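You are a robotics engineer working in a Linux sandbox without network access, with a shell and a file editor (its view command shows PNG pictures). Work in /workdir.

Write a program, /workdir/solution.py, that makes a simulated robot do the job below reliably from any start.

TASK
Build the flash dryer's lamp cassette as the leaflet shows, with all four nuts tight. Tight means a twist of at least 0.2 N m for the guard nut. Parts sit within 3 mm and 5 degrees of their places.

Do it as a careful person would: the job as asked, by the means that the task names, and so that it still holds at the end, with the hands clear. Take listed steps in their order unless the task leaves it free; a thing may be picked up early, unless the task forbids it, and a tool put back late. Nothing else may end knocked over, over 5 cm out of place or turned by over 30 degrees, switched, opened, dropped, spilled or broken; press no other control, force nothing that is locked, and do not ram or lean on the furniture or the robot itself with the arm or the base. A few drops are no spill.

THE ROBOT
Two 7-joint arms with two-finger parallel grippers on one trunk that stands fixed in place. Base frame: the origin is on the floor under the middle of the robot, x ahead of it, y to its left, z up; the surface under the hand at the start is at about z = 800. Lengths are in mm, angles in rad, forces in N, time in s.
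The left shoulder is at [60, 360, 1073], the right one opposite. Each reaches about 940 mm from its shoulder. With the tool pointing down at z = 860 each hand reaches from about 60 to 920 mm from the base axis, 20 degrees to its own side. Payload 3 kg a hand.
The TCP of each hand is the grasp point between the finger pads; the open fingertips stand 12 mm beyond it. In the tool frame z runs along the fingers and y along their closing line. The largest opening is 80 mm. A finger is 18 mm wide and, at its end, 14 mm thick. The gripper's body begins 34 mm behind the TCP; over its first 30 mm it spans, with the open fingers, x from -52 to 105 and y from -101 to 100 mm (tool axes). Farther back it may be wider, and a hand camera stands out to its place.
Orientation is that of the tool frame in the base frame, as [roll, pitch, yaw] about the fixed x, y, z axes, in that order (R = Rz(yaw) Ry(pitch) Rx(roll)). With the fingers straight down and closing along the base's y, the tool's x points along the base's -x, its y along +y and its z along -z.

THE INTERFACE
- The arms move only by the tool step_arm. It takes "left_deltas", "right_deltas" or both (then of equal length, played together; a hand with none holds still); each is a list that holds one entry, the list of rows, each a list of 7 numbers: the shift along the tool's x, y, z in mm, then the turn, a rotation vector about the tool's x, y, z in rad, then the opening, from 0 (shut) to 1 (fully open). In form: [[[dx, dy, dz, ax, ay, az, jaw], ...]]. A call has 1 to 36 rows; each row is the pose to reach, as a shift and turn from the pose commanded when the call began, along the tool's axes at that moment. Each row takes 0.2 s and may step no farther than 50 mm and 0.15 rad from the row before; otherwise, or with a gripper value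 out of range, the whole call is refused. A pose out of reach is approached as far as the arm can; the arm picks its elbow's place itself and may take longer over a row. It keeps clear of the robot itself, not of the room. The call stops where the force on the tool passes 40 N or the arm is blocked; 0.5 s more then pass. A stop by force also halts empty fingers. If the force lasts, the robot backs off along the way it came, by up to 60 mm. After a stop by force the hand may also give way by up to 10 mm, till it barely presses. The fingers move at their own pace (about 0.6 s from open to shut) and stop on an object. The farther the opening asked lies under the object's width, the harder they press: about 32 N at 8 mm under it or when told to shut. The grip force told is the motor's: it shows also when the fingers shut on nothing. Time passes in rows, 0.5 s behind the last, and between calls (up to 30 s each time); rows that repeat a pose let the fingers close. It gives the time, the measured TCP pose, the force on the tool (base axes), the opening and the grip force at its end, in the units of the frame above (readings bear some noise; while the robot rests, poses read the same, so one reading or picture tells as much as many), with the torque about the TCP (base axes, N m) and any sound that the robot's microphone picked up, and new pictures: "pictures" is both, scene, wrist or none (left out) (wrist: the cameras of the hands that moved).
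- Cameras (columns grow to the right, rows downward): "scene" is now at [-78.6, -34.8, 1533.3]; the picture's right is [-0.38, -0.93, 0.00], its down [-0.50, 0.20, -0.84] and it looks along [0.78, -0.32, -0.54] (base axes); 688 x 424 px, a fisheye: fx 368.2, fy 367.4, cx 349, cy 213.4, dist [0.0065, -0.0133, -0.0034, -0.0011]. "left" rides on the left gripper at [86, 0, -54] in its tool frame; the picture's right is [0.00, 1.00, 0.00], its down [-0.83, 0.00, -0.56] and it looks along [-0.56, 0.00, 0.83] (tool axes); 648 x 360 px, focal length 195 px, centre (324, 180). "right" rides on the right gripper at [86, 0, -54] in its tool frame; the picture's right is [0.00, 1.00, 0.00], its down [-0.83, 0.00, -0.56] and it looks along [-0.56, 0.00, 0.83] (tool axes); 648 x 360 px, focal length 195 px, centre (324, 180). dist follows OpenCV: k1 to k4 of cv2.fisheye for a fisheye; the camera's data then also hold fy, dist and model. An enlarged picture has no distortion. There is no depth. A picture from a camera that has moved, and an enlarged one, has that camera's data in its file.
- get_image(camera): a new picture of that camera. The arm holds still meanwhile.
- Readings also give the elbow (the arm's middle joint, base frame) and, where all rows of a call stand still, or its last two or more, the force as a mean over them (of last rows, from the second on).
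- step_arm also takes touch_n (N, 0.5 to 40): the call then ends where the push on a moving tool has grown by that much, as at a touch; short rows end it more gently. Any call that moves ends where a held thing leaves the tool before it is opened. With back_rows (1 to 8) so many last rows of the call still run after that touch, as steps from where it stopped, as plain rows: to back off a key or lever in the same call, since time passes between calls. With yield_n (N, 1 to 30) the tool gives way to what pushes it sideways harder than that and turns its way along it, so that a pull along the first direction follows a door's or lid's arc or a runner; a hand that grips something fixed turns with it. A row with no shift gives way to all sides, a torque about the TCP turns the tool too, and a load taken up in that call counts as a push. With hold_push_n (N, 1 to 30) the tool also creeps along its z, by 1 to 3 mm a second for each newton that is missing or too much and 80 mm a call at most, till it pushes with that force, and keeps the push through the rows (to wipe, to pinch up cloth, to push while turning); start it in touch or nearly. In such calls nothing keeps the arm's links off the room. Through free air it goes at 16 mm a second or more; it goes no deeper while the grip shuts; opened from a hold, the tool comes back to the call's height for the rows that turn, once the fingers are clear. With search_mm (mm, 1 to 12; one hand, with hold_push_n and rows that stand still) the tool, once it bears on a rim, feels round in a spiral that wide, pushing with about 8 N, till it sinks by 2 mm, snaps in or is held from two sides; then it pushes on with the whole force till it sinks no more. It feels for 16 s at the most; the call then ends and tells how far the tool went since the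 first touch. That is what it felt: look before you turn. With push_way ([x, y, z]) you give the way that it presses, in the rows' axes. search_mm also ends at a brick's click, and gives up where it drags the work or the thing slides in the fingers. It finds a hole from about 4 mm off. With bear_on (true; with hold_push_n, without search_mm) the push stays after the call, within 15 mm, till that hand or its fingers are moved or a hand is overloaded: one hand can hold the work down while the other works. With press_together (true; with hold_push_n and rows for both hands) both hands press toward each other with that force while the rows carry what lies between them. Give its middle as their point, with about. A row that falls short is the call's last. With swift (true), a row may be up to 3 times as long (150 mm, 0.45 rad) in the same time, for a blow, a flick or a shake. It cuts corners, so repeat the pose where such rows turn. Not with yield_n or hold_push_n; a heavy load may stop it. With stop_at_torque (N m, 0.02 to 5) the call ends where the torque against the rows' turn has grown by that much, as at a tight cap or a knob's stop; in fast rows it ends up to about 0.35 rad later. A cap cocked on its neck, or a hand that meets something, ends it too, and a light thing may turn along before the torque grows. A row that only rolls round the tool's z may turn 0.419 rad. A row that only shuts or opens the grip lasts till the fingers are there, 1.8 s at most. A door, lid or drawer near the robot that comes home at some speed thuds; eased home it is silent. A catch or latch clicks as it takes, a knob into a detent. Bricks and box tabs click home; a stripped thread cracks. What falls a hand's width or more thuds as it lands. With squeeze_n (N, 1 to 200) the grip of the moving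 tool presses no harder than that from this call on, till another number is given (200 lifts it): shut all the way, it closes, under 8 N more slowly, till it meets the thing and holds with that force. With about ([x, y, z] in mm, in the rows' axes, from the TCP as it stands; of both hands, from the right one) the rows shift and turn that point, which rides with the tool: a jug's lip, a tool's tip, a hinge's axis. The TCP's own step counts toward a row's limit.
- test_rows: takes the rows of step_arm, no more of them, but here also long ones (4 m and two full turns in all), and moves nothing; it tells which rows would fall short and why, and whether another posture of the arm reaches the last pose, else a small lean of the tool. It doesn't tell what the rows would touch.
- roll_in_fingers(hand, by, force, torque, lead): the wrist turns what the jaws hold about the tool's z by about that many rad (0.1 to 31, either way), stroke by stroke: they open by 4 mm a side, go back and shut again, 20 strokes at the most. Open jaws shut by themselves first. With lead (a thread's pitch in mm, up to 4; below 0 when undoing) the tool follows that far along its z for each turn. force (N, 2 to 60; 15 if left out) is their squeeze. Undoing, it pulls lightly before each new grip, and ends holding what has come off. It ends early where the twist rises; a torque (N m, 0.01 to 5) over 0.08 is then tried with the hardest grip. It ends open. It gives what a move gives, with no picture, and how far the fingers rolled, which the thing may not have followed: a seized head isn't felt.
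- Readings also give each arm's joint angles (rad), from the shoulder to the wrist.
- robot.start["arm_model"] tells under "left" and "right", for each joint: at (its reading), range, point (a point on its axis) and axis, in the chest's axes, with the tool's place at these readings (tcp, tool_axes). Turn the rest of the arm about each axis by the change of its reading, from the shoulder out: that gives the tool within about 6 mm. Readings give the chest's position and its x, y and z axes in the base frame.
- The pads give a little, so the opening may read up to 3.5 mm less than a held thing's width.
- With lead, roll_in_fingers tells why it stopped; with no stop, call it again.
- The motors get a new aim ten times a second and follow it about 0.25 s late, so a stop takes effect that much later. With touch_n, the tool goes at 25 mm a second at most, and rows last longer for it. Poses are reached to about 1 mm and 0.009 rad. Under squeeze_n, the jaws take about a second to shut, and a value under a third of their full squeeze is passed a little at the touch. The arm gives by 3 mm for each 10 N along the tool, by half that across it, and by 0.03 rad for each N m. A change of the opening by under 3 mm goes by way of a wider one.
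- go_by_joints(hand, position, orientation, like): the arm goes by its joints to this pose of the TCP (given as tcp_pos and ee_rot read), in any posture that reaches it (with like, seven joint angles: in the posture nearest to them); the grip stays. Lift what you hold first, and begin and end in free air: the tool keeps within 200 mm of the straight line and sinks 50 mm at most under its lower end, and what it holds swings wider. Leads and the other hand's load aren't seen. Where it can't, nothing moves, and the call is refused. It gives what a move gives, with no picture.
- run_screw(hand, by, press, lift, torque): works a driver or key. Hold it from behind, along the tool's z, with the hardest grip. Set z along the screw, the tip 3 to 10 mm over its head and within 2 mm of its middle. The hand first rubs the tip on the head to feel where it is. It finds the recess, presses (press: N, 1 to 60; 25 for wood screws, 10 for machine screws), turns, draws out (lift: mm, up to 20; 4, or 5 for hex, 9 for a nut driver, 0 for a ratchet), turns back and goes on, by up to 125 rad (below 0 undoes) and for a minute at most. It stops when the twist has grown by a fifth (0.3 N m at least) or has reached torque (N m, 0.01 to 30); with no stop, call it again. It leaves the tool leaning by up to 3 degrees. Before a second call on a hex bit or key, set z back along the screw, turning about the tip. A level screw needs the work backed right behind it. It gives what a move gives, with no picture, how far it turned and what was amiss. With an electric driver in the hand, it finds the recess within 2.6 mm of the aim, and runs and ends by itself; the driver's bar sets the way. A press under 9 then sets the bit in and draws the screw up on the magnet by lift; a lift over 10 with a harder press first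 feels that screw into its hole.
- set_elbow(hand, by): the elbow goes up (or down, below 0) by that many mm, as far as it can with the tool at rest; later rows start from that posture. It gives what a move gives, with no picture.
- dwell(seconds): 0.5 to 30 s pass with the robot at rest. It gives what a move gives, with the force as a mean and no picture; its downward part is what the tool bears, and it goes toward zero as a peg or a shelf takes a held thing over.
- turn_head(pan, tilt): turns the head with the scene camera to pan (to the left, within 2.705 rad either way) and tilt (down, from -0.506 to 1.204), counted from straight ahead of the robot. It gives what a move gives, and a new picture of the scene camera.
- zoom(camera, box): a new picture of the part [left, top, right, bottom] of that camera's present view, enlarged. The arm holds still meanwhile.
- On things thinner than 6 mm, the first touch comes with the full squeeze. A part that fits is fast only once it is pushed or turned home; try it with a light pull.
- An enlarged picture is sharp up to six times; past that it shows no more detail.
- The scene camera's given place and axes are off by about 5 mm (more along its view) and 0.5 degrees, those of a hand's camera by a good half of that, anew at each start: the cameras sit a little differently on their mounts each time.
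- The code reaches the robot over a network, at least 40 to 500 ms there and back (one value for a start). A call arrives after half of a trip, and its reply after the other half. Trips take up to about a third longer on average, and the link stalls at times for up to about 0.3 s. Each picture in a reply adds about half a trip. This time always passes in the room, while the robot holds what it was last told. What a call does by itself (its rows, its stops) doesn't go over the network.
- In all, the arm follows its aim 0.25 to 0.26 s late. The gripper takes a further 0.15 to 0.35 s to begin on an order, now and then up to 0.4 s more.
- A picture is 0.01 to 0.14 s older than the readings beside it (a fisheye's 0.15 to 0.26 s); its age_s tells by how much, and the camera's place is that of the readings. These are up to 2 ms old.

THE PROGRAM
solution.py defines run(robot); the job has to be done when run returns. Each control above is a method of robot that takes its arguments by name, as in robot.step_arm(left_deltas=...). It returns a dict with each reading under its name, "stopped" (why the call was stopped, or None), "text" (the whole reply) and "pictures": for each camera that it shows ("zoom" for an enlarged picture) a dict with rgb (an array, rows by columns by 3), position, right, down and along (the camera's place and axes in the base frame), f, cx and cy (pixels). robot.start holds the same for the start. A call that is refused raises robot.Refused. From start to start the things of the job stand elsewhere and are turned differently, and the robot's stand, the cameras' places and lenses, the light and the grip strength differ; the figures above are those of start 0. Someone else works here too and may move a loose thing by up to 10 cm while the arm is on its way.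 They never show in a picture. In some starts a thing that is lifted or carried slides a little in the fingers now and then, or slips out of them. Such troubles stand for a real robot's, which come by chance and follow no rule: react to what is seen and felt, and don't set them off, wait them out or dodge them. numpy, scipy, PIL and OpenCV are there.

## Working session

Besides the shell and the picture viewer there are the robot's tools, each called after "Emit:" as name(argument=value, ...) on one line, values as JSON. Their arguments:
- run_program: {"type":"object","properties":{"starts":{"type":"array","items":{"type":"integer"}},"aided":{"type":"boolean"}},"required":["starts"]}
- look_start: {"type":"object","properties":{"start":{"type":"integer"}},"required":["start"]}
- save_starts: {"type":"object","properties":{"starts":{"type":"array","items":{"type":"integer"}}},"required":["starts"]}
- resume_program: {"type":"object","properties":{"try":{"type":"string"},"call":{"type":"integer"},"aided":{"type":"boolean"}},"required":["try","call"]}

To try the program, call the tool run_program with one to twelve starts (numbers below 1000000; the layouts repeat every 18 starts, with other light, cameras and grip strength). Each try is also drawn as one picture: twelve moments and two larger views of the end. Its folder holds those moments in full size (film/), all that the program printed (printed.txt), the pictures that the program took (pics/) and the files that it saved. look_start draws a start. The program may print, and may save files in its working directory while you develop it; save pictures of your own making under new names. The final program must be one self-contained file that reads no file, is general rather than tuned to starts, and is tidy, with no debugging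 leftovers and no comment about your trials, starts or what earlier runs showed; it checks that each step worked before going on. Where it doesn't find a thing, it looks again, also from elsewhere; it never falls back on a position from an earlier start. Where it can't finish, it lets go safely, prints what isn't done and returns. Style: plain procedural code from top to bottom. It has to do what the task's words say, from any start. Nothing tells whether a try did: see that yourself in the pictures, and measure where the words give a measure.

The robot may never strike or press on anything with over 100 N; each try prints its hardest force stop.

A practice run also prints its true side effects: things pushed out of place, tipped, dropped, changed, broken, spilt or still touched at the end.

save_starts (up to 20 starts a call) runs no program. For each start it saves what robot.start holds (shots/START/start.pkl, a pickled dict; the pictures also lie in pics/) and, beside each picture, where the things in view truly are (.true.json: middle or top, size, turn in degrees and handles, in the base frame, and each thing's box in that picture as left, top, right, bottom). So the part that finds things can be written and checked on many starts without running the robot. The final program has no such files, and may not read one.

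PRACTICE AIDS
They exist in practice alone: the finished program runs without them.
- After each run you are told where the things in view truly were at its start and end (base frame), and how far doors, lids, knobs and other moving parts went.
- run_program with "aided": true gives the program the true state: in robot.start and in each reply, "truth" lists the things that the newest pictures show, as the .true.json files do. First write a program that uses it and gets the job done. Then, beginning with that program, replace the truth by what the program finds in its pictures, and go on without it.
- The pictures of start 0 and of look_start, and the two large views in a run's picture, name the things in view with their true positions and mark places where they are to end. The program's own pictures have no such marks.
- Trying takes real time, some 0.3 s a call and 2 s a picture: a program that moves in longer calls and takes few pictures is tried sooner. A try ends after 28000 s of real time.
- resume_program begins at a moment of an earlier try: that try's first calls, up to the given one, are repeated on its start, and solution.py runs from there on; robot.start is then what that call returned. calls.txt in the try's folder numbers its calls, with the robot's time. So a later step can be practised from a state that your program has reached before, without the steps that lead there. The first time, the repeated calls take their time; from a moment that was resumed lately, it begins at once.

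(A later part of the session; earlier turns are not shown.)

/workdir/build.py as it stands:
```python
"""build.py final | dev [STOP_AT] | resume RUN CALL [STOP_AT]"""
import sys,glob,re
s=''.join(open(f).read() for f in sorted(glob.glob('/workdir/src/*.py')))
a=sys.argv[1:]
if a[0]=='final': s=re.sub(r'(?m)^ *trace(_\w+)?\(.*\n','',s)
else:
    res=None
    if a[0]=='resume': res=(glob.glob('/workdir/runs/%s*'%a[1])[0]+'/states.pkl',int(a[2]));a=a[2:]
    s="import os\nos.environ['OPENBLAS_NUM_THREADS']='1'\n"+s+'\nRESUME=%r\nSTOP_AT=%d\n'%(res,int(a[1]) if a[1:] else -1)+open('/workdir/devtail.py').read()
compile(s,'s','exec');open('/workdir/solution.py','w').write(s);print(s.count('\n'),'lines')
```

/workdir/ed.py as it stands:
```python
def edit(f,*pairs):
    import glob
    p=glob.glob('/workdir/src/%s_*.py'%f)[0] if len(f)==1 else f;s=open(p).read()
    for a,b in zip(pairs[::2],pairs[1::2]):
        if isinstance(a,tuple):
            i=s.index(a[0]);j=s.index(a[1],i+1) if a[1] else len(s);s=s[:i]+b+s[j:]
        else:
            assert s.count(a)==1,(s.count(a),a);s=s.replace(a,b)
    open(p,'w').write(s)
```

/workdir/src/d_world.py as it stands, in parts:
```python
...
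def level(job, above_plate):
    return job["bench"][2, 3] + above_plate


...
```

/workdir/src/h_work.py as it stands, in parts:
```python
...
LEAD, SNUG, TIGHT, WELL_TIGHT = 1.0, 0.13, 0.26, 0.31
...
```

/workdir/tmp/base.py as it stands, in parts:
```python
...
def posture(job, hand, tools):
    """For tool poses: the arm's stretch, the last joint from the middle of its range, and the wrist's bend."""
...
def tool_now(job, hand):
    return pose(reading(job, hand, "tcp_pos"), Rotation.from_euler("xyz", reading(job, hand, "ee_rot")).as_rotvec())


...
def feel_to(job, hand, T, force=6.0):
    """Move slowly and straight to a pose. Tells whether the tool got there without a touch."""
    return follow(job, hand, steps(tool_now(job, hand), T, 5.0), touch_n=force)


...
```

```bash
cd /workdir && ./lg 032_start61 200 300 | grep "PLAN\|put\|grip \|aside\|holding" | cut -c1-150 | tail -28
```

```text
200 378  put True <656.6 -117.9 831.5 y90.4 t0.0> 0.02
203 383   grip <-1.6 0.0 7.0 y90.0 t180.0> -> <-1.7 -0.3 6.7 y89.9 t179.0> (0.86 0.81 0.71)
206 385   grip <-1.7 -0.3 6.7 y89.9 t179.0> -> <-1.5 -0.3 6.5 y89.9 t179.3> (0.90 0.85 0.75)
211 390 PLAN right saddle <885.3 -54.8 811.9 y90.4 t88.6> <881.7 -54.9 817.9 y-0.2 t148.6> 34.00 False 14.52
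218 406   holding 19.70 20 34.10 (0.40 0.80 0.20)
219 408  put False <605.2 144.8 826.1 y90.0 t105.0> 12.74
223 416   grip <-0.5 0.0 6.6 y90.0 t60.0> -> <-0.3 -0.2 6.7 y89.9 t59.4> (0.76 0.72 0.62)
224 419   aside (0.72 -0.36 -0.15)
227 421 PLAN right saddle <606.5 143.2 823.5 y85.9 t90.0> <602.6 144.3 829.2 y-16.1 t145.0> 38.19 False 14.70
235 446   holding 19.90 20 34.20 (0.10 -0.40 0.20)
236 447  put False <649.7 135.5 827.4 y-135.0 t25.0> 10.31
239 452   grip <0.6 0.0 7.3 y90.0 t110.0> -> <-0.0 -0.1 7.2 y90.0 t110.6> (0.53 0.47 0.37)
240 454   aside (0.01 -0.49 0.28)
243 457 PLAN right saddle <645.7 140.7 823.5 y-136.6 t180.0> <642.6 143.9 828.8 y-46.6 t140.0> 34.00 False 31.56
250 469   holding 19.80 20 34.80 (0.20 -0.50 -0.20)
251 470  put False <604.8 190.6 826.8 y-135.0 t110.0> 23.61
254 474   grip <-1.2 0.0 6.8 y90.0 t40.0> -> <-2.2 -0.1 6.9 y90.0 t39.1> (0.83 0.78 0.65)
255 477   aside (0.29 0.90 -0.01)
258 479 PLAN right saddle <607.2 189.2 823.5 y-135.0 t90.0> <604.3 192.1 829.2 y-45.0 t145.0> 34.00 False 20.06
265 493   holding 19.80 20 34.30 (1.40 0.80 -0.50)
266 494  put False <604.8 -199.6 826.8 y105.0 t20.0> 9.49
269 501   grip <0.0 0.0 7.8 y90.0 t125.0> -> <-0.3 -0.3 8.0 y89.9 t124.8> (0.74 0.66 0.56)
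270 504   aside (-0.06 -0.05 0.22)
273 506 PLAN right saddle <602.3 -201.5 823.5 y98.3 t0.0> <604.1 -201.6 830.2 y176.3 t165.0> 38.19 True 2.10
281 522   holding 19.70 20 34.10 (-0.30 -0.10 -0.30)
282 524  put True <617.9 -118.4 831.5 y-89.8 t0.0> 0.42
285 530   grip <-0.5 0.0 6.4 y90.0 t175.0> -> <-2.1 -0.3 5.9 y89.9 t174.2> (0.84 0.78 0.68)
288 532   grip <-2.1 -0.3 5.9 y89.9 t174.2> -> <-2.3 -0.3 5.9 y89.9 t174.2> (0.73 0.69 0.50)
```

Emit:
run_program(starts=[1001,2009,3007,4013,5018,6004,7005])

```text
start 1001: the program ran to its end; ended at 1390 s after 763 calls; force stops 0; side effects: none; picture: runs/033_start1001/film.png
truly, at the start (base frame, mm): lamp saddle middle [559.0, 407.0, 824.0], turned -174.0 degrees; lamp saddle middle [814.0, 96.0, 824.0], turned 35.0 degrees; lamp saddle middle [892.0, 324.0, 812.0], turned -102.0 degrees; lamp saddle middle [524.0, 116.0, 824.0], turned -122.0 degrees; lamp saddle middle [601.0, 170.0, 824.0], turned 134.0 degrees; lamp saddle middle [669.0, 230.0, 824.0], turned -41.0 degrees; lamp saddle middle [812.0, 51.0, 824.0], turned -88.0 degrees; lamp saddle middle [537.0, -21.0, 824.0], turned -73.0 degrees; quartz lamp middle [716.0, 280.0, 829.0], turned -90.0 degrees; quartz lamp middle [768.0, 456.0, 806.0], turned -1.0 degrees; quartz lamp middle [792.0, 280.0, 829.0], turned -90.0 degrees; quartz lamp middle [830.0, 280.0, 829.0], turned -90.0 degrees; keeper bar middle [547.0, 280.0, 825.0], turned -90.0 degrees; keeper bar middle [547.0, -240.0, 825.0], turned -90.0 degrees; lamp guard middle [797.0, -321.0, 822.0], turned 11.0 degrees; guard nut middle [619.0, -189.0, 820.0], turned 112.0 degrees
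truly, at the end (base frame, mm): lamp saddle middle [694.0, 108.0, 832.0], turned -90.0 degrees; lamp saddle middle [694.0, -68.0, 832.0], turned -90.0 degrees; lamp saddle middle [618.0, -68.0, 832.0], turned 90.0 degrees; lamp saddle middle [732.0, 108.0, 832.0], turned -90.0 degrees; lamp saddle middle [656.0, 108.0, 832.0], turned -90.0 degrees; lamp saddle middle [618.0, 108.0, 832.0], turned 90.0 degrees; lamp saddle middle [656.0, -68.0, 832.0], turned -90.0 degrees; lamp saddle middle [732.0, -68.0, 832.0], turned 90.0 degrees; quartz lamp middle [732.0, 19.0, 838.0], turned -90.0 degrees; quartz lamp middle [618.0, 19.0, 838.0], turned -90.0 degrees; quartz lamp middle [694.0, 19.0, 838.0], turned -90.0 degrees; quartz lamp middle [656.0, 20.0, 838.0], turned -90.0 degrees; keeper bar middle [674.0, -68.0, 849.0], turned 0.0 degrees; keeper bar middle [675.0, 108.0, 849.0], turned 0.0 degrees; lamp guard middle [675.0, 20.0, 864.0], turned 90.0 degrees; guard nut middle [763.0, 108.0, 870.0], turned 122.0 degrees
a bar slipped out of the fingers
4 of 4 nuts are tight

start 2009: the program ran to its end; ended at 1148 s after 724 calls; force stops 0; side effects: none; picture: runs/033_start2009/film.png
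truly, at the start (base frame, mm): lamp saddle middle [559.0, 407.0, 824.0], turned -174.0 degrees; lamp saddle middle [814.0, 96.0, 824.0], turned 35.0 degrees; lamp saddle middle [892.0, 324.0, 812.0], turned -102.0 degrees; lamp saddle middle [524.0, 116.0, 824.0], turned -122.0 degrees; lamp saddle middle [601.0, 170.0, 824.0], turned 134.0 degrees; lamp saddle middle [669.0, 230.0, 824.0], turned -41.0 degrees; lamp saddle middle [812.0, 51.0, 824.0], turned -88.0 degrees; lamp saddle middle [537.0, -21.0, 824.0], turned -73.0 degrees; quartz lamp middle [716.0, 280.0, 829.0], turned -90.0 degrees; quartz lamp middle [768.0, 456.0, 806.0], turned -1.0 degrees; quartz lamp middle [792.0, 280.0, 829.0], turned -90.0 degrees; quartz lamp middle [830.0, 280.0, 829.0], turned -90.0 degrees; keeper bar middle [547.0, 280.0, 825.0], turned -90.0 degrees; keeper bar middle [547.0, -240.0, 825.0], turned -90.0 degrees; lamp guard middle [797.0, -321.0, 822.0], turned 11.0 degrees; guard nut middle [619.0, -189.0, 820.0], turned 112.0 degrees
truly, at the end (base frame, mm): lamp saddle middle [693.0, 108.0, 832.0], turned -90.0 degrees; lamp saddle middle [731.0, -68.0, 832.0], turned 90.0 degrees; lamp saddle middle [617.0, -68.0, 832.0], turned 90.0 degrees; lamp saddle middle [731.0, 108.0, 832.0], turned -90.0 degrees; lamp saddle middle [655.0, 108.0, 832.0], turned -90.0 degrees; lamp saddle middle [617.0, 108.0, 832.0], turned 90.0 degrees; lamp saddle middle [655.0, -68.0, 832.0], turned -90.0 degrees; lamp saddle middle [693.0, -68.0, 832.0], turned 90.0 degrees; quartz lamp middle [731.0, 19.0, 838.0], turned -90.0 degrees; quartz lamp middle [618.0, 19.0, 838.0], turned -90.0 degrees; quartz lamp middle [693.0, 19.0, 838.0], turned -90.0 degrees; quartz lamp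 middle [655.0, 19.0, 838.0], turned -90.0 degrees; keeper bar middle [674.0, -68.0, 849.0], turned 0.0 degrees; keeper bar middle [674.0, 108.0, 849.0], turned 0.0 degrees; lamp guard middle [673.0, 20.0, 864.0], turned 90.0 degrees; guard nut middle [762.0, 108.0, 870.0], turned 125.0 degrees
4 of 4 nuts are tight

start 3007: the program ran to its end; ended at 1336 s after 736 calls; force stops 0; side effects: none; picture: runs/033_start3007/film.png
truly, at the start (base frame, mm): lamp saddle middle [603.0, 92.0, 824.0], turned 72.0 degrees; lamp saddle middle [501.0, 33.0, 812.0], turned -97.0 degrees; lamp saddle middle [810.0, -74.0, 824.0], turned 58.0 degrees; lamp saddle middle [833.0, -153.0, 824.0], turned -18.0 degrees; lamp saddle middle [583.0, 339.0, 812.0], turned -94.0 degrees; lamp saddle middle [884.0, 236.0, 812.0], turned -110.0 degrees; lamp saddle middle [688.0, 345.0, 812.0], turned 167.0 degrees; lamp saddle middle [876.0, -14.0, 812.0], turned 116.0 degrees; quartz lamp middle [716.0, 180.0, 829.0], turned -90.0 degrees; quartz lamp middle [754.0, 180.0, 829.0], turned -90.0 degrees; quartz lamp middle [792.0, 180.0, 829.0], turned -90.0 degrees; quartz lamp middle [830.0, 180.0, 829.0], turned -90.0 degrees; keeper bar middle [547.0, 180.0, 825.0], turned -90.0 degrees; keeper bar middle [547.0, -340.0, 825.0], turned -90.0 degrees; lamp guard middle [720.0, -340.0, 822.0], turned -118.0 degrees; guard nut middle [495.0, -316.0, 808.0], turned 4.0 degrees
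truly, at the end (base frame, mm): lamp saddle middle [618.0, 7.0, 832.0], turned -90.0 degrees; lamp saddle middle [656.0, 7.0, 832.0], turned -90.0 degrees; lamp saddle middle [732.0, -169.0, 832.0], turned 90.0 degrees; lamp saddle middle [694.0, 7.0, 832.0], turned -90.0 degrees; lamp saddle middle [656.0, -169.0, 832.0], turned -90.0 degrees; lamp saddle middle [694.0, -169.0, 832.0], turned -90.0 degrees; lamp saddle middle [732.0, 7.0, 832.0], turned -90.0 degrees; lamp saddle middle [618.0, -169.0, 832.0], turned -90.0 degrees; quartz lamp middle [732.0, -82.0, 838.0], turned -90.0 degrees; quartz lamp middle [618.0, -82.0, 838.0], turned -90.0 degrees; quartz lamp middle [656.0, -82.0, 838.0], turned -90.0 degrees; quartz lamp middle [694.0, -82.0, 838.0], turned -90.0 degrees; keeper bar middle [675.0, 7.0, 849.0], turned 0.0 degrees; keeper bar middle [675.0, -169.0, 849.0], turned 180.0 degrees; lamp guard middle [675.0, -81.0, 864.0], turned -90.0 degrees; guard nut middle [763.0, -169.0, 870.0], turned 81.0 degrees
4 of 4 nuts are tight

start 4013: the program ran to its end; ended at 1279 s after 783 calls; force stops 0; side effects: none; picture: runs/033_start4013/film.png
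truly, at the start (base frame, mm): lamp saddle middle [667.0, 308.0, 812.0], turned 97.0 degrees; lamp saddle middle [567.0, 304.0, 812.0], turned -148.0 degrees; lamp saddle middle [681.0, 148.0, 824.0], turned -177.0 degrees; lamp saddle middle [835.0, 244.0, 824.0], turned 92.0 degrees; lamp saddle middle [630.0, 284.0, 810.0], turned -83.0 degrees; lamp saddle middle [596.0, 99.0, 824.0], turned -67.0 degrees; lamp saddle middle [503.0, 41.0, 819.0], turned -133.0 degrees; lamp saddle middle [617.0, 201.0, 824.0], turned -111.0 degrees; quartz lamp middle [716.0, 130.0, 829.0], turned -90.0 degrees; quartz lamp middle [754.0, 130.0, 829.0], turned -90.0 degrees; quartz lamp middle [792.0, 130.0, 829.0], turned -90.0 degrees; quartz lamp middle [836.0, 103.0, 818.0], turned 101.0 degrees; keeper bar middle [547.0, 130.0, 825.0], turned -90.0 degrees; keeper bar middle [547.0, -390.0, 825.0], turned -90.0 degrees; lamp guard middle [758.0, -496.0, 822.0], turned -20.0 degrees; guard nut middle [821.0, -285.0, 820.0], turned 172.0 degrees
truly, at the end (base frame, mm): lamp saddle middle [618.0, -44.0, 832.0], turned 90.0 degrees; lamp saddle middle [656.0, -44.0, 832.0], turned -90.0 degrees; lamp saddle middle [694.0, -220.0, 832.0], turned -90.0 degrees; lamp saddle middle [656.0, -220.0, 832.0], turned 90.0 degrees; lamp saddle middle [618.0, -220.0, 832.0], turned -90.0 degrees; lamp saddle middle [732.0, -44.0, 832.0], turned -90.0 degrees; lamp saddle middle [732.0, -220.0, 832.0], turned 90.0 degrees; lamp saddle middle [694.0, -44.0, 832.0], turned 90.0 degrees; quartz lamp middle [732.0, -131.0, 838.0], turned -90.0 degrees; quartz lamp middle [657.0, -133.0, 838.0], turned -90.0 degrees; quartz lamp middle [694.0, -133.0, 838.0], turned -90.0 degrees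; quartz lamp middle [618.0, -131.0, 838.0], turned 90.0 degrees; keeper bar middle [675.0, -44.0, 849.0], turned 180.0 degrees; keeper bar middle [674.0, -220.0, 849.0], turned 180.0 degrees; lamp guard middle [676.0, -132.0, 864.0], turned 90.0 degrees; guard nut middle [763.0, -43.0, 870.0], turned -179.0 degrees
4 of 4 nuts are tight

start 5018: the program ran to its end; ended at 1324 s after 786 calls; force stops 0; side effects: none; picture: runs/033_start5018/film.png
truly, at the start (base frame, mm): lamp saddle middle [674.0, 272.0, 824.0], turned 70.0 degrees; lamp saddle middle [901.0, 266.0, 812.0], turned 11.0 degrees; lamp saddle middle [680.0, 186.0, 824.0], turned -65.0 degrees; lamp saddle middle [793.0, 271.0, 824.0], turned -67.0 degrees; lamp saddle middle [715.0, 435.0, 810.0], turned -103.0 degrees; lamp saddle middle [536.0, 147.0, 824.0], turned -32.0 degrees; lamp saddle middle [620.0, 369.0, 824.0], turned -141.0 degrees; lamp saddle middle [871.0, 216.0, 812.0], turned -117.0 degrees; quartz lamp middle [716.0, 280.0, 829.0], turned -90.0 degrees; quartz lamp middle [754.0, 280.0, 829.0], turned -90.0 degrees; quartz lamp middle [840.0, 50.0, 818.0], turned -80.0 degrees; quartz lamp middle [830.0, 280.0, 829.0], turned -90.0 degrees; keeper bar middle [547.0, 280.0, 825.0], turned -90.0 degrees; keeper bar middle [547.0, -240.0, 825.0], turned -90.0 degrees; lamp guard middle [736.0, -269.0, 822.0], turned 6.0 degrees; guard nut middle [537.0, -386.0, 808.0], turned -159.0 degrees
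truly, at the end (base frame, mm): lamp saddle middle [733.0, 106.0, 832.0], turned 90.0 degrees; lamp saddle middle [656.0, -69.0, 832.0], turned 90.0 degrees; lamp saddle middle [619.0, 107.0, 832.0], turned -90.0 degrees; lamp saddle middle [657.0, 107.0, 832.0], turned -90.0 degrees; lamp saddle middle [618.0, -69.0, 832.0], turned -90.0 degrees; lamp saddle middle [732.0, -69.0, 832.0], turned 90.0 degrees; lamp saddle middle [695.0, 107.0, 832.0], turned -90.0 degrees; lamp saddle middle [694.0, -69.0, 832.0], turned -90.0 degrees; quartz lamp middle [733.0, 18.0, 838.0], turned -90.0 degrees; quartz lamp middle [694.0, 18.0, 838.0], turned -90.0 degrees; quartz lamp middle [618.0, 19.0, 838.0], turned -90.0 degrees; quartz lamp middle [656.0, 18.0, 838.0], turned -90.0 degrees; keeper bar middle [675.0, -70.0, 849.0], turned 0.0 degrees; keeper bar middle [675.0, 107.0, 849.0], turned 0.0 degrees; lamp guard middle [675.0, 18.0, 864.0], turned 90.0 degrees; guard nut middle [763.0, -69.0, 870.0], turned -146.0 degrees
4 of 4 nuts are tight

start 6004: the program ran to its end; ended at 1370 s after 803 calls; force stops 0; side effects: none; picture: runs/033_start6004/film.png
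truly, at the start (base frame, mm): lamp saddle middle [652.0, 133.0, 824.0], turned -8.0 degrees; lamp saddle middle [832.0, 13.0, 824.0], turned 58.0 degrees; lamp saddle middle [787.0, 337.0, 810.0], turned -89.0 degrees; lamp saddle middle [631.0, 70.0, 824.0], turned -104.0 degrees; lamp saddle middle [499.0, 204.0, 812.0], turned 2.0 degrees; lamp saddle middle [588.0, 228.0, 824.0], turned 178.0 degrees; lamp saddle middle [593.0, 347.0, 812.0], turned -85.0 degrees; lamp saddle middle [684.0, 338.0, 812.0], turned 3.0 degrees; quartz lamp middle [716.0, 180.0, 829.0], turned -90.0 degrees; quartz lamp middle [754.0, 180.0, 829.0], turned -90.0 degrees; quartz lamp middle [792.0, 180.0, 829.0], turned -90.0 degrees; quartz lamp middle [867.0, 266.0, 806.0], turned 91.0 degrees; keeper bar middle [547.0, 180.0, 825.0], turned -90.0 degrees; keeper bar middle [547.0, -340.0, 825.0], turned -90.0 degrees; lamp guard middle [785.0, -345.0, 822.0], turned -177.0 degrees; guard nut middle [518.0, 4.0, 820.0], turned 162.0 degrees
truly, at the end (base frame, mm): lamp saddle middle [731.0, 8.0, 832.0], turned 91.0 degrees; lamp saddle middle [617.0, 8.0, 832.0], turned -90.0 degrees; lamp saddle middle [618.0, -168.0, 832.0], turned -90.0 degrees; lamp saddle middle [655.0, 8.0, 832.0], turned -90.0 degrees; lamp saddle middle [693.0, -168.0, 832.0], turned -90.0 degrees; lamp saddle middle [731.0, -168.0, 832.0], turned 90.0 degrees; lamp saddle middle [693.0, 8.0, 832.0], turned -89.0 degrees; lamp saddle middle [655.0, -168.0, 832.0], turned -90.0 degrees; quartz lamp middle [731.0, -80.0, 838.0], turned -90.0 degrees; quartz lamp middle [693.0, -81.0, 838.0], turned -90.0 degrees; quartz lamp middle [655.0, -80.0, 838.0], turned -90.0 degrees; quartz lamp middle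 [617.0, -79.0, 838.0], turned 90.0 degrees; keeper bar middle [674.0, 8.0, 849.0], turned 0.0 degrees; keeper bar middle [675.0, -168.0, 849.0], turned -180.0 degrees; lamp guard middle [675.0, -80.0, 864.0], turned -90.0 degrees; guard nut middle [762.0, 8.0, 870.0], turned 162.0 degrees
a saddle slipped out of the fingers
4 of 4 nuts are tight

start 7005: the program ran to its end; ended at 1609 s after 845 calls; force stops 0; side effects: none; picture: runs/033_start7005/film.png
truly, at the start (base frame, mm): lamp saddle middle [667.0, 235.0, 824.0], turned 133.0 degrees; lamp saddle middle [486.0, 235.0, 810.0], turned 139.0 degrees; lamp saddle middle [533.0, 39.0, 824.0], turned 24.0 degrees; lamp saddle middle [875.0, 141.0, 812.0], turned 103.0 degrees; lamp saddle middle [491.0, 108.0, 812.0], turned 0.0 degrees; lamp saddle middle [825.0, -42.0, 824.0], turned 21.0 degrees; lamp saddle middle [525.0, -4.0, 824.0], turned -32.0 degrees; lamp saddle middle [808.0, -173.0, 824.0], turned 12.0 degrees; quartz lamp middle [716.0, 180.0, 829.0], turned -90.0 degrees; quartz lamp middle [754.0, 180.0, 829.0], turned -90.0 degrees; quartz lamp middle [792.0, 180.0, 829.0], turned -90.0 degrees; quartz lamp middle [613.0, 364.0, 806.0], turned 164.0 degrees; keeper bar middle [547.0, 180.0, 825.0], turned -90.0 degrees; keeper bar middle [547.0, -340.0, 825.0], turned -90.0 degrees; lamp guard middle [734.0, -351.0, 822.0], turned -67.0 degrees; guard nut middle [524.0, -94.0, 820.0], turned -71.0 degrees
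truly, at the end (base frame, mm): lamp saddle middle [692.0, 7.0, 832.0], turned -90.0 degrees; lamp saddle middle [654.0, -169.0, 832.0], turned -90.0 degrees; lamp saddle middle [655.0, 7.0, 832.0], turned 90.0 degrees; lamp saddle middle [617.0, 7.0, 832.0], turned -90.0 degrees; lamp saddle middle [692.0, -169.0, 832.0], turned -90.0 degrees; lamp saddle middle [617.0, -169.0, 832.0], turned 90.0 degrees; lamp saddle middle [730.0, 7.0, 832.0], turned 89.0 degrees; lamp saddle middle [730.0, -169.0, 832.0], turned -90.0 degrees; quartz lamp middle [654.0, -82.0, 838.0], turned -90.0 degrees; quartz lamp middle [692.0, -82.0, 838.0], turned -90.0 degrees; quartz lamp middle [730.0, -82.0, 838.0], turned -90.0 degrees; quartz lamp middle [617.0, -82.0, 838.0], turned 90.0 degrees; keeper bar middle [674.0, 7.0, 849.0], turned 0.0 degrees; keeper bar middle [673.0, -169.0, 849.0], turned -180.0 degrees; lamp guard middle [673.0, -81.0, 864.0], turned -90.0 degrees; guard nut middle [762.0, 7.0, 870.0], turned -105.0 degrees
a saddle slipped out of the fingers
a saddle slipped out of the fingers
a nut slipped out of the fingers
4 of 4 nuts are tight
```

```bash
cd /workdir && python3 audit.py 033 | cut -c1-220 | grep -v "out of reach\|twists\|held thing"; cat > turns.py <<'E'
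import sys,glob
for d in sorted(sum([glob.glob('runs/%s*'%a) for a in sys.argv[1:]],[])):
    tot=[]
    for l in open(d+'/log.txt'):
        if 'TIGHTEN' in l: tot.append([0,0])
        if ' stroke ' in l: tot[-1][0]+=float(l.split()[4])
        if ' twists ' in l: tot[-1][1]+=1
    print(d[5:],*['%.1f/%d'%tuple(t) for t in tot])
E
python3 turns.py 031 032 033
```

```text
== runs/033_start1001 763 1387 STATE 0 open; real 2425 cpu 62 mem 404 ['a bar slipped out of the fingers', '4 of 4 nuts are tight']
    S+ S+ S+ S+ S+ S++ S+ S+ L+ L+ L+ L+ B+ B+B+ g+ N+ n+ n+ n!n+ tttt
     475 MISTAKEN nut <817.4 -89.8 820.0 y-0.1 t1.7>
   creep [[0.2, 1.0], [-0.7, -0.8], [-1.0, -0.4], [-0.3, 0.0], [-0.0, 0.1], [-0.2, -0.3], [-0.3, -0.1]]
== runs/033_start2009 724 1147 STATE 0 open; real 1994 cpu 56 mem 420 ['4 of 4 nuts are tight']
    S+ S+ S+ S+ S+ S+ S+ S+ L+ L+ L+ L+ B+ B+ g+ N+ n+ n+ n+ tttt
   creep [[-0.3, -0.6], [-0.9, 0.1], [-1.0, 0.2], [-0.9, 0.1], [-1.5, -0.6], [-1.1, -0.3], [-1.1, -0.1]]
== runs/033_start3007 736 1333 STATE 0 open; real 2195 cpu 59 mem 398 ['4 of 4 nuts are tight']
    S+ s+ s+ s+ s+ S+ S+ s+ L+ L+ L+ L+ B+ b+ g+ N+ N+ n+ n+ tttt
     56 the left tool went since the first touch: [-0.9, 0.9, -0.1]
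     427 the left tool went since the first touch: [0.1, -0.5, 0.0]
   creep [[-0.3, -0.3], [-0.2, -2.0], [0.9, -0.7], [0.3, -0.5], [-0.5, -1.3], [-0.2, -0.7], [0.0, -1.1]]
== runs/033_start4013 783 1278 STATE 0 open; real 2273 cpu 69 mem 396 ['4 of 4 nuts are tight']
    s+ s+ S+ S+ s+ s++ S_s+ S_s+ l+ L+ L+ L+ b+ b+ g+ n+ n+ n+ n+ tttt
   creep [[-0.5, -0.4], [-0.3, -1.3], [-1.4, -1.2], [-1.6, -1.3], [-0.5, -0.6], [-0.1, -1.2], [-1.0, -0.4]]
== runs/033_start5018 786 1322 STATE 0 open; real 2362 cpu 63 mem 413 ['4 of 4 nuts are tight']
    S+ S+ S+ S+ S+ S+ S_S+ S_S+ L+ L+ L+ L+ B+ B+ g+ N+ n+ n+ n+ tttt
     139 the left tool went since the first touch: [-0.2, -1.4, -0.6]
   creep [[-0.4, -0.1], [-0.2, -1.0], [-0.6, -1.2], [-1.4, -1.1], [0.0, -0.4], [0.6, -1.4], [-0.1, -0.8]]
== runs/033_start6004 803 1367 STATE 0 open; real 2315 cpu 76 mem 393 ['a saddle slipped out of the fingers', '4 of 4 nuts are tight']
    S+S+ S+ S+ S+ s+ s+ S_S+ S_S+ L+ L+ L+ L+ B+ b+ g+ N+ n+ n+ n_n+ tttt
   creep [[-0.4, -0.5], [-0.5, -0.9], [-1.3, 0.3], [-1.4, 0.4], [-1.7, -0.3], [-1.3, -0.1], [-1.1, 0.2]]
== runs/033_start7005 845 1605 STATE 0 open; real 2586 cpu 91 mem 417 ['a saddle slipped out of the fingers', 'a saddle slipped out of the fingers', 'a nut slipped out of the fingers', '4 of 4 nuts are tight']
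    S+ S+ S+ S+ s+ s+ s+s+s_s!s+ s>s_s+ L+ L+ L+ L+ B+ b+ g+ N+ n+ n+n+ n+ tttt
     212 MISTAKEN saddle <599.4 142.9 824.1 y15.3 t0.0>
   creep [[0.1, -0.6], [-1.1, -2.0], [-1.1, -0.9], [-1.0, -0.4], [-1.8, -1.9], [-1.4, -1.3], [-0.9, -1.4]]
031_start18 36.5/2 36.7/2 36.4/2 36.6/2
031_start37 37.1/2 37.0/2 36.9/2 38.0/2
031_start49 36.8/2 36.8/2 37.2/2 37.2/2
031_start50 36.9/2 36.9/2 37.8/2 37.2/2
031_start52
031_start62 36.8/2 36.3/2 36.4/2 36.3/2
031_start74 37.1/2 37.2/2 37.1/2 78.3/2
032_start59 36.3/2 36.9/2 37.0/2 36.7/2
032_start60 37.0/2 36.8/2 37.2/2 37.8/2
032_start61 37.1/2 37.1/2 37.1/2 37.6/2
032_start69 36.9/2 36.8/2 36.7/2 36.9/2
032_start70 36.3/2 36.9/2 36.9/2 36.6/2
032_start76 36.7/2 36.5/2 36.9/2 37.3/2
032_start84 39.6/3 38.2/2 36.6/2 39.1/2
033_start1001 36.9/2 36.5/2 37.4/2 37.2/2
033_start2009 36.6/2 36.6/2 37.0/2 36.5/2
033_start3007 36.3/2 36.8/2 36.9/2 36.7/2
033_start4013 37.5/2 36.9/2 37.0/2 36.7/2
033_start5018 37.5/2 37.3/2 36.8/2 37.2/2
033_start6004 37.0/2 37.2/2 36.5/2 37.4/2
033_start7005 37.2/2 36.5/2 36.7/2 36.1/2
```

```bash
cd /workdir && awk '/TIGHTEN/{n++} n==4' runs/031_start74/log.txt | grep "TIGHTEN\|stroke\|twists\|!" | cut -c1-170 | head -60
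```

```text
838 1404 TIGHTEN right <813.4 4.5 885.5 y-100.0 t160.0> 1.92
843 1417   stroke False 2.12 <810.6 8.3 885.0 y149.7 t160.1> (-0.08 0.09 0.01) (2.10 3.40 0.50) 12.10
845 1422     ! step_arm right hand out of reach, approached as far as the arm can: row 16 (row 16: the arm is stretched; short by 1.0 mm and 0.07 rad)
848 1429   stroke False 2.12 <811.8 8.0 884.9 y149.8 t160.5> (0.05 0.03 -0.05) (1.90 3.40 0.20) 12.10
850 1434     ! step_arm right hand out of reach, approached as far as the arm can: row 16 (row 16: the arm is stretched; short by 1.0 mm and 0.07 rad)
853 1441   stroke False 2.12 <810.7 8.3 885.6 y149.9 t159.8> (-0.06 -0.02 -0.07) (1.60 -1.00 2.50) 15.20
855 1446     ! step_arm right hand out of reach, approached as far as the arm can: row 16 (row 16: the arm is stretched; short by 1.0 mm and 0.052 rad)
858 1452   stroke False 2.12 <811.2 8.1 884.5 y150.0 t160.1> (-0.06 0.01 -0.05) (1.70 -1.10 -0.30) 11.90
863 1464   stroke False 2.12 <811.1 8.2 883.7 y149.7 t159.9> (0.02 0.03 -0.04) (-5.10 0.20 0.30) 15.40
868 1476   stroke False 2.11 <814.3 6.2 884.2 y150.1 t159.9> (0.03 0.06 0.01) (0.90 3.70 0.90) 11.40
870 1482     ! step_arm right hand out of reach, approached as far as the arm can: row 16 (row 16: the arm is stretched; short by 1.0 mm and 0.07 rad)
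873 1489   stroke False 2.13 <808.9 9.5 884.2 y149.8 t159.6> (-0.06 0.06 0.05) (-1.60 1.60 -0.90) 13.20
875 1495     ! step_arm right hand out of reach, approached as far as the arm can: row 16 (row 16: the arm is stretched; short by 1.0 mm and 0.052 rad)
878 1502   stroke False 2.12 <810.3 8.5 882.3 y150.1 t159.9> (-0.01 0.03 -0.03) (0.20 0.60 -0.70) 14.20
883 1514   stroke False 2.12 <814.6 5.7 882.6 y149.8 t159.6> (-0.04 -0.01 0.03) (3.20 4.70 0.70) 12.20
885 1520     ! step_arm right hand out of reach, approached as far as the arm can: row 16 (row 16: the arm is stretched; short by 1.0 mm and 0.105 rad)
888 1526   stroke False 2.12 <810.6 8.2 882.3 y150.2 t160.1> (-0.03 -0.03 -0.01) (-3.00 1.70 1.30) 14.20
890 1532     ! step_arm right hand out of reach, approached as far as the arm can: row 16 (row 16: the arm is stretched; short by 2.0 mm and 0.052 rad)
893 1539   stroke False 2.13 <810.7 8.0 881.5 y149.6 t159.8> (-0.06 0.07 0.00) (1.10 -3.00 -0.10) 14.40
898 1550   stroke False 2.11 <811.6 7.6 880.3 y149.8 t160.0> (0.04 0.05 0.00) (-0.60 0.20 -0.60) 12.80
903 1562   stroke False 2.13 <811.3 7.8 881.9 y149.7 t159.9> (-0.09 0.08 -0.07) (-8.30 -6.00 3.10) 14.50
905 1568     ! step_arm right hand out of reach, approached as far as the arm can: row 16 (row 16: the arm is stretched; short by 1.0 mm and 0.052 rad)
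908 1574   stroke False 2.12 <810.8 8.0 881.0 y149.7 t160.0> (-0.02 0.01 0.04) (-2.10 -3.20 1.70) 13.20
913 1585   stroke False 2.13 <811.6 7.9 880.1 y149.5 t159.4> (-0.06 0.04 -0.04) (-1.60 -3.80 0.30) 15.10
918 1597   stroke False 2.12 <814.5 6.1 880.6 y149.8 t159.9> (-0.05 0.04 0.00) (2.60 2.30 -0.30) 12.20
920 1602     ! step_arm right hand out of reach, approached as far as the arm can: row 16 (row 16: the arm is stretched; short by 1.0 mm and 0.07 rad)
923 1609   stroke False 2.13 <811.1 8.0 880.7 y149.6 t159.9> (-0.01 0.03 -0.04) (-3.00 3.60 1.30) 14.30
928 1621   stroke False 2.13 <813.3 6.6 879.9 y149.7 t159.8> (0.02 0.06 -0.04) (3.90 2.90 0.10) 13.20
930 1627     ! step_arm right hand out of reach, approached as far as the arm can: row 16 (row 16: the arm is stretched; short by 2.0 mm and 0.07 rad)
933 1634   stroke False 2.13 <811.2 7.9 879.1 y149.7 t160.2> (0.04 0.00 0.08) (-4.10 -4.70 1.20) 14.30
938 1646   stroke False 2.13 <813.1 7.0 880.7 y149.6 t159.7> (-0.14 0.04 -0.10) (-0.90 -3.40 1.60) 13.00
940 1652     ! step_arm right hand out of reach, approached as far as the arm can: row 16 (row 16: the arm is stretched; short by 1.0 mm and 0.052 rad)
943 1659   stroke False 2.14 <809.7 9.0 879.7 y149.7 t159.7> (-0.06 0.02 -0.06) (1.60 3.90 1.00) 12.60
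945 1664     ! step_arm right hand out of reach, approached as far as the arm can: row 16 (row 16: the arm is stretched; short by 1.0 mm and 0.052 rad)
948 1671   stroke False 2.13 <809.9 8.7 879.5 y150.0 t159.8> (-0.02 0.02 0.00) (0.40 0.20 1.60) 14.60
950 1676     ! step_arm right hand out of reach, approached as far as the arm can: row 16 (row 16: the arm is stretched; short by 2.0 mm and 0.052 rad)
953 1682   stroke False 2.12 <810.7 8.3 880.0 y149.8 t160.1> (-0.03 -0.01 -0.05) (-0.60 4.30 1.00) 13.40
955 1688     ! step_arm right hand out of reach, approached as far as the arm can: row 16 (row 16: the arm is stretched; short by 1.0 mm and 0.07 rad)
958 1694   stroke False 2.13 <809.5 8.6 879.6 y149.8 t160.2> (-0.07 0.00 -0.11) (0.20 0.30 1.60) 13.90
960 1699     ! step_arm right hand out of reach, approached as far as the arm can: row 16 (row 16: the arm is stretched; short by 1.0 mm and 0.052 rad)
963 1706   stroke False 2.12 <811.7 7.8 879.6 y150.0 t160.1> (-0.01 -0.05 -0.12) (-1.80 -0.80 2.40) 14.80
968 1718   stroke False 2.12 <811.8 7.6 879.4 y149.4 t159.9> (-0.01 0.00 -0.05) (1.50 4.50 1.20) 14.30
970 1724     ! step_arm right hand out of reach, approached as far as the arm can: row 16 (row 16: the arm is stretched; short by 1.0 mm and 0.07 rad)
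973 1730   stroke False 2.13 <810.2 8.6 879.7 y149.7 t159.8> (-0.02 -0.01 -0.02) (-1.20 5.60 1.60) 13.40
975 1736     ! step_arm right hand out of reach, approached as far as the arm can: row 16 (row 16: the arm is stretched; short by 1.0 mm and 0.052 rad)
978 1743   stroke False 2.12 <809.8 9.0 879.9 y149.8 t160.1> (0.06 0.02 -0.01) (-1.60 2.10 0.80) 14.50
980 1749     ! step_arm right hand out of reach, approached as far as the arm can: row 16 (row 16: the arm is stretched; short by 1.0 mm and 0.07 rad)
983 1756   stroke False 2.13 <809.9 9.0 879.7 y149.5 t160.2> (-0.06 0.00 -0.10) (0.50 0.20 1.50) 14.50
985 1761     ! step_arm right hand out of reach, approached as far as the arm can: row 16 (row 16: the arm is stretched; short by 1.0 mm and 0.052 rad)
988 1768   stroke False 2.13 <811.5 8.2 879.9 y149.5 t159.9> (-0.02 -0.05 -0.05) (2.60 -1.10 -0.30) 14.80
993 1780   stroke False 2.13 <811.0 8.4 879.3 y149.7 t159.7> (-0.07 0.02 -0.08) (-0.30 -0.10 2.60) 15.10
998 1792   stroke False 2.14 <810.0 9.0 880.0 y149.6 t159.8> (0.03 -0.01 -0.08) (-5.20 -1.60 1.70) 14.90
1000 1797     ! step_arm right hand out of reach, approached as far as the arm can: row 16 (row 16: the arm is stretched; short by 1.0 mm and 0.052 rad)
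1003 1804   stroke False 2.13 <811.2 8.1 879.8 y149.7 t160.1> (0.05 -0.10 -0.05) (0.20 -0.50 1.50) 14.90
1008 1816   stroke False 2.13 <813.7 6.9 880.4 y149.4 t159.6> (-0.03 -0.01 0.04) (0.50 -0.50 2.60) 14.90
1010 1822     ! step_arm right hand out of reach, approached as far as the arm can: row 16 (row 16: the arm is stretched; short by 1.0 mm and 0.087 rad)
1013 1828   stroke False 2.12 <810.8 8.6 879.1 y149.9 t159.8> (0.03 0.04 -0.08) (1.50 0.30 2.00) 15.10
1018 1840   stroke False 2.12 <810.3 8.9 879.7 y149.7 t160.1> (0.01 -0.03 -0.02) (0.70 0.50 -0.50) 14.90
1023 1849     ! step_arm stopped in row 2 (right hand): the torque grew by the amount asked; the commanded pose is now the measured one
1023 1849   stroke True 0.01 <813.9 7.6 879.0 y-100.9 t160.3> (0.06 0.02 0.04) (1.20 2.10 0.10) 15.00
```

```bash
cd /workdir && python3 - <<'E'
from ed import edit
edit('h',
'''        stud = nut["pose"][:3, 3]
        feel_to(job, hand, nut["pose"] @ grip)
''','''        stud, thread_left = nut["pose"][:3, 3], nut["pose"][2, 3] - level(job, 50)
        feel_to(job, hand, nut["pose"] @ grip)
''',
'''(2 if stud[2] < level(job, 51) else 4)''','''(2 if thread_left < LEAD else 4)''',
'''FAST_PACE, stop_at_torque=SNUG)
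''','''FAST_PACE, stop_at_torque=SNUG) or thread_left < 0.1
''',
'''        done = before - posture(job, hand, tool_now(job, hand))[1]
''','''        done = min(before - posture(job, hand, tool_now(job, hand))[1], angle)
''',
'''(2 * np.pi), stud[2] - level(job, 50)))''','''(2 * np.pi), thread_left))''')
E
sed -n '/^def tighten/,/^# ----/p' src/h_work.py; grep -n "level(job, 50)" src/*.py; python3 build.py dev; python3 -c "print([n%18 for n in (8012,9012,10012,11003,12014,13012,14013)])"
```

```text
def tighten(job, nut):
    """Run a nut down with a light grip, stroke by stroke, and pull it tight with a firm one.

    It has to stand the twist from two grips; from four if by the count of its turns it is not yet down.
    """
    hand, tool, angle = best_stroke(job, nut)
    trace('TIGHTEN', hand, tool, angle)
    use_hand(job, hand)
    travel(job, hand, tool, CLEAR_OF_NUT)
    grip = inverse(nut["pose"]) @ tool
    follow_bench(job, [whole_view(job, hand)], [])
    snug, pulls = False, 0
    for _ in range(int(60 / angle) + 8):
        stud, thread_left = nut["pose"][:3, 3], nut["pose"][2, 3] - level(job, 50)
        feel_to(job, hand, nut["pose"] @ grip)
        gripped = set_fingers(job, hand, SHUT if snug else LIGHT_GRIP, squeeze_n=200 if snug else 22) > LIGHT_GRIP + 1.5
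        before = posture(job, hand, tool_now(job, hand))[1]
        if gripped and snug:
            snug = pull_tight(job, hand, stud, min(angle, 1.2))
            pulls += snug
            nut["tight"] = snug and pulls >= (2 if thread_left < LEAD else 4)
        elif gripped:
            snug = not turn_nut(job, hand, stud, angle, FAST_PACE, stop_at_torque=SNUG) or thread_left < 0.1
            pulls = pulls if snug else 0
        done = min(before - posture(job, hand, tool_now(job, hand))[1], angle)
        trace('  stroke', snug, done, tool_now(job, hand), reading(job, hand, 'wrist_torque'), reading(job, hand, 'contact_force'), reading(job, hand, 'gripper_force'))
        nut["pose"] = raised(nut["pose"], -min(done * LEAD / (2 * np.pi), thread_left))
        set_fingers(job, hand, CLEAR_OF_NUT)
        if nut.get("tight") or not gripped:
            break
        turn_nut(job, hand, stud, -done, FAST_PACE)
    back_off(job, hand)
    job["surveyed"] = nut.get("tight")


# ---------------------------------------------------------------- the job
src/e_arm.py:137:        return max(T[2, 3] + CLEARANCE - room, level(job, 50))
src/h_work.py:313:        tools = pose((*nut["pose"][:2, 3], level(job, 50))) @ turns_about(UP, yaws) @ grip
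src/h_work.py:320:                best = (worth, hand, raised(tools[first], nut["pose"][2, 3] - level(job, 50)), angle)
src/h_work.py:355:        stud, thread_left = nut["pose"][:3, 3], nut["pose"][2, 3] - level(job, 50)
2080 lines
[2, 12, 4, 5, 8, 16, 9]
```

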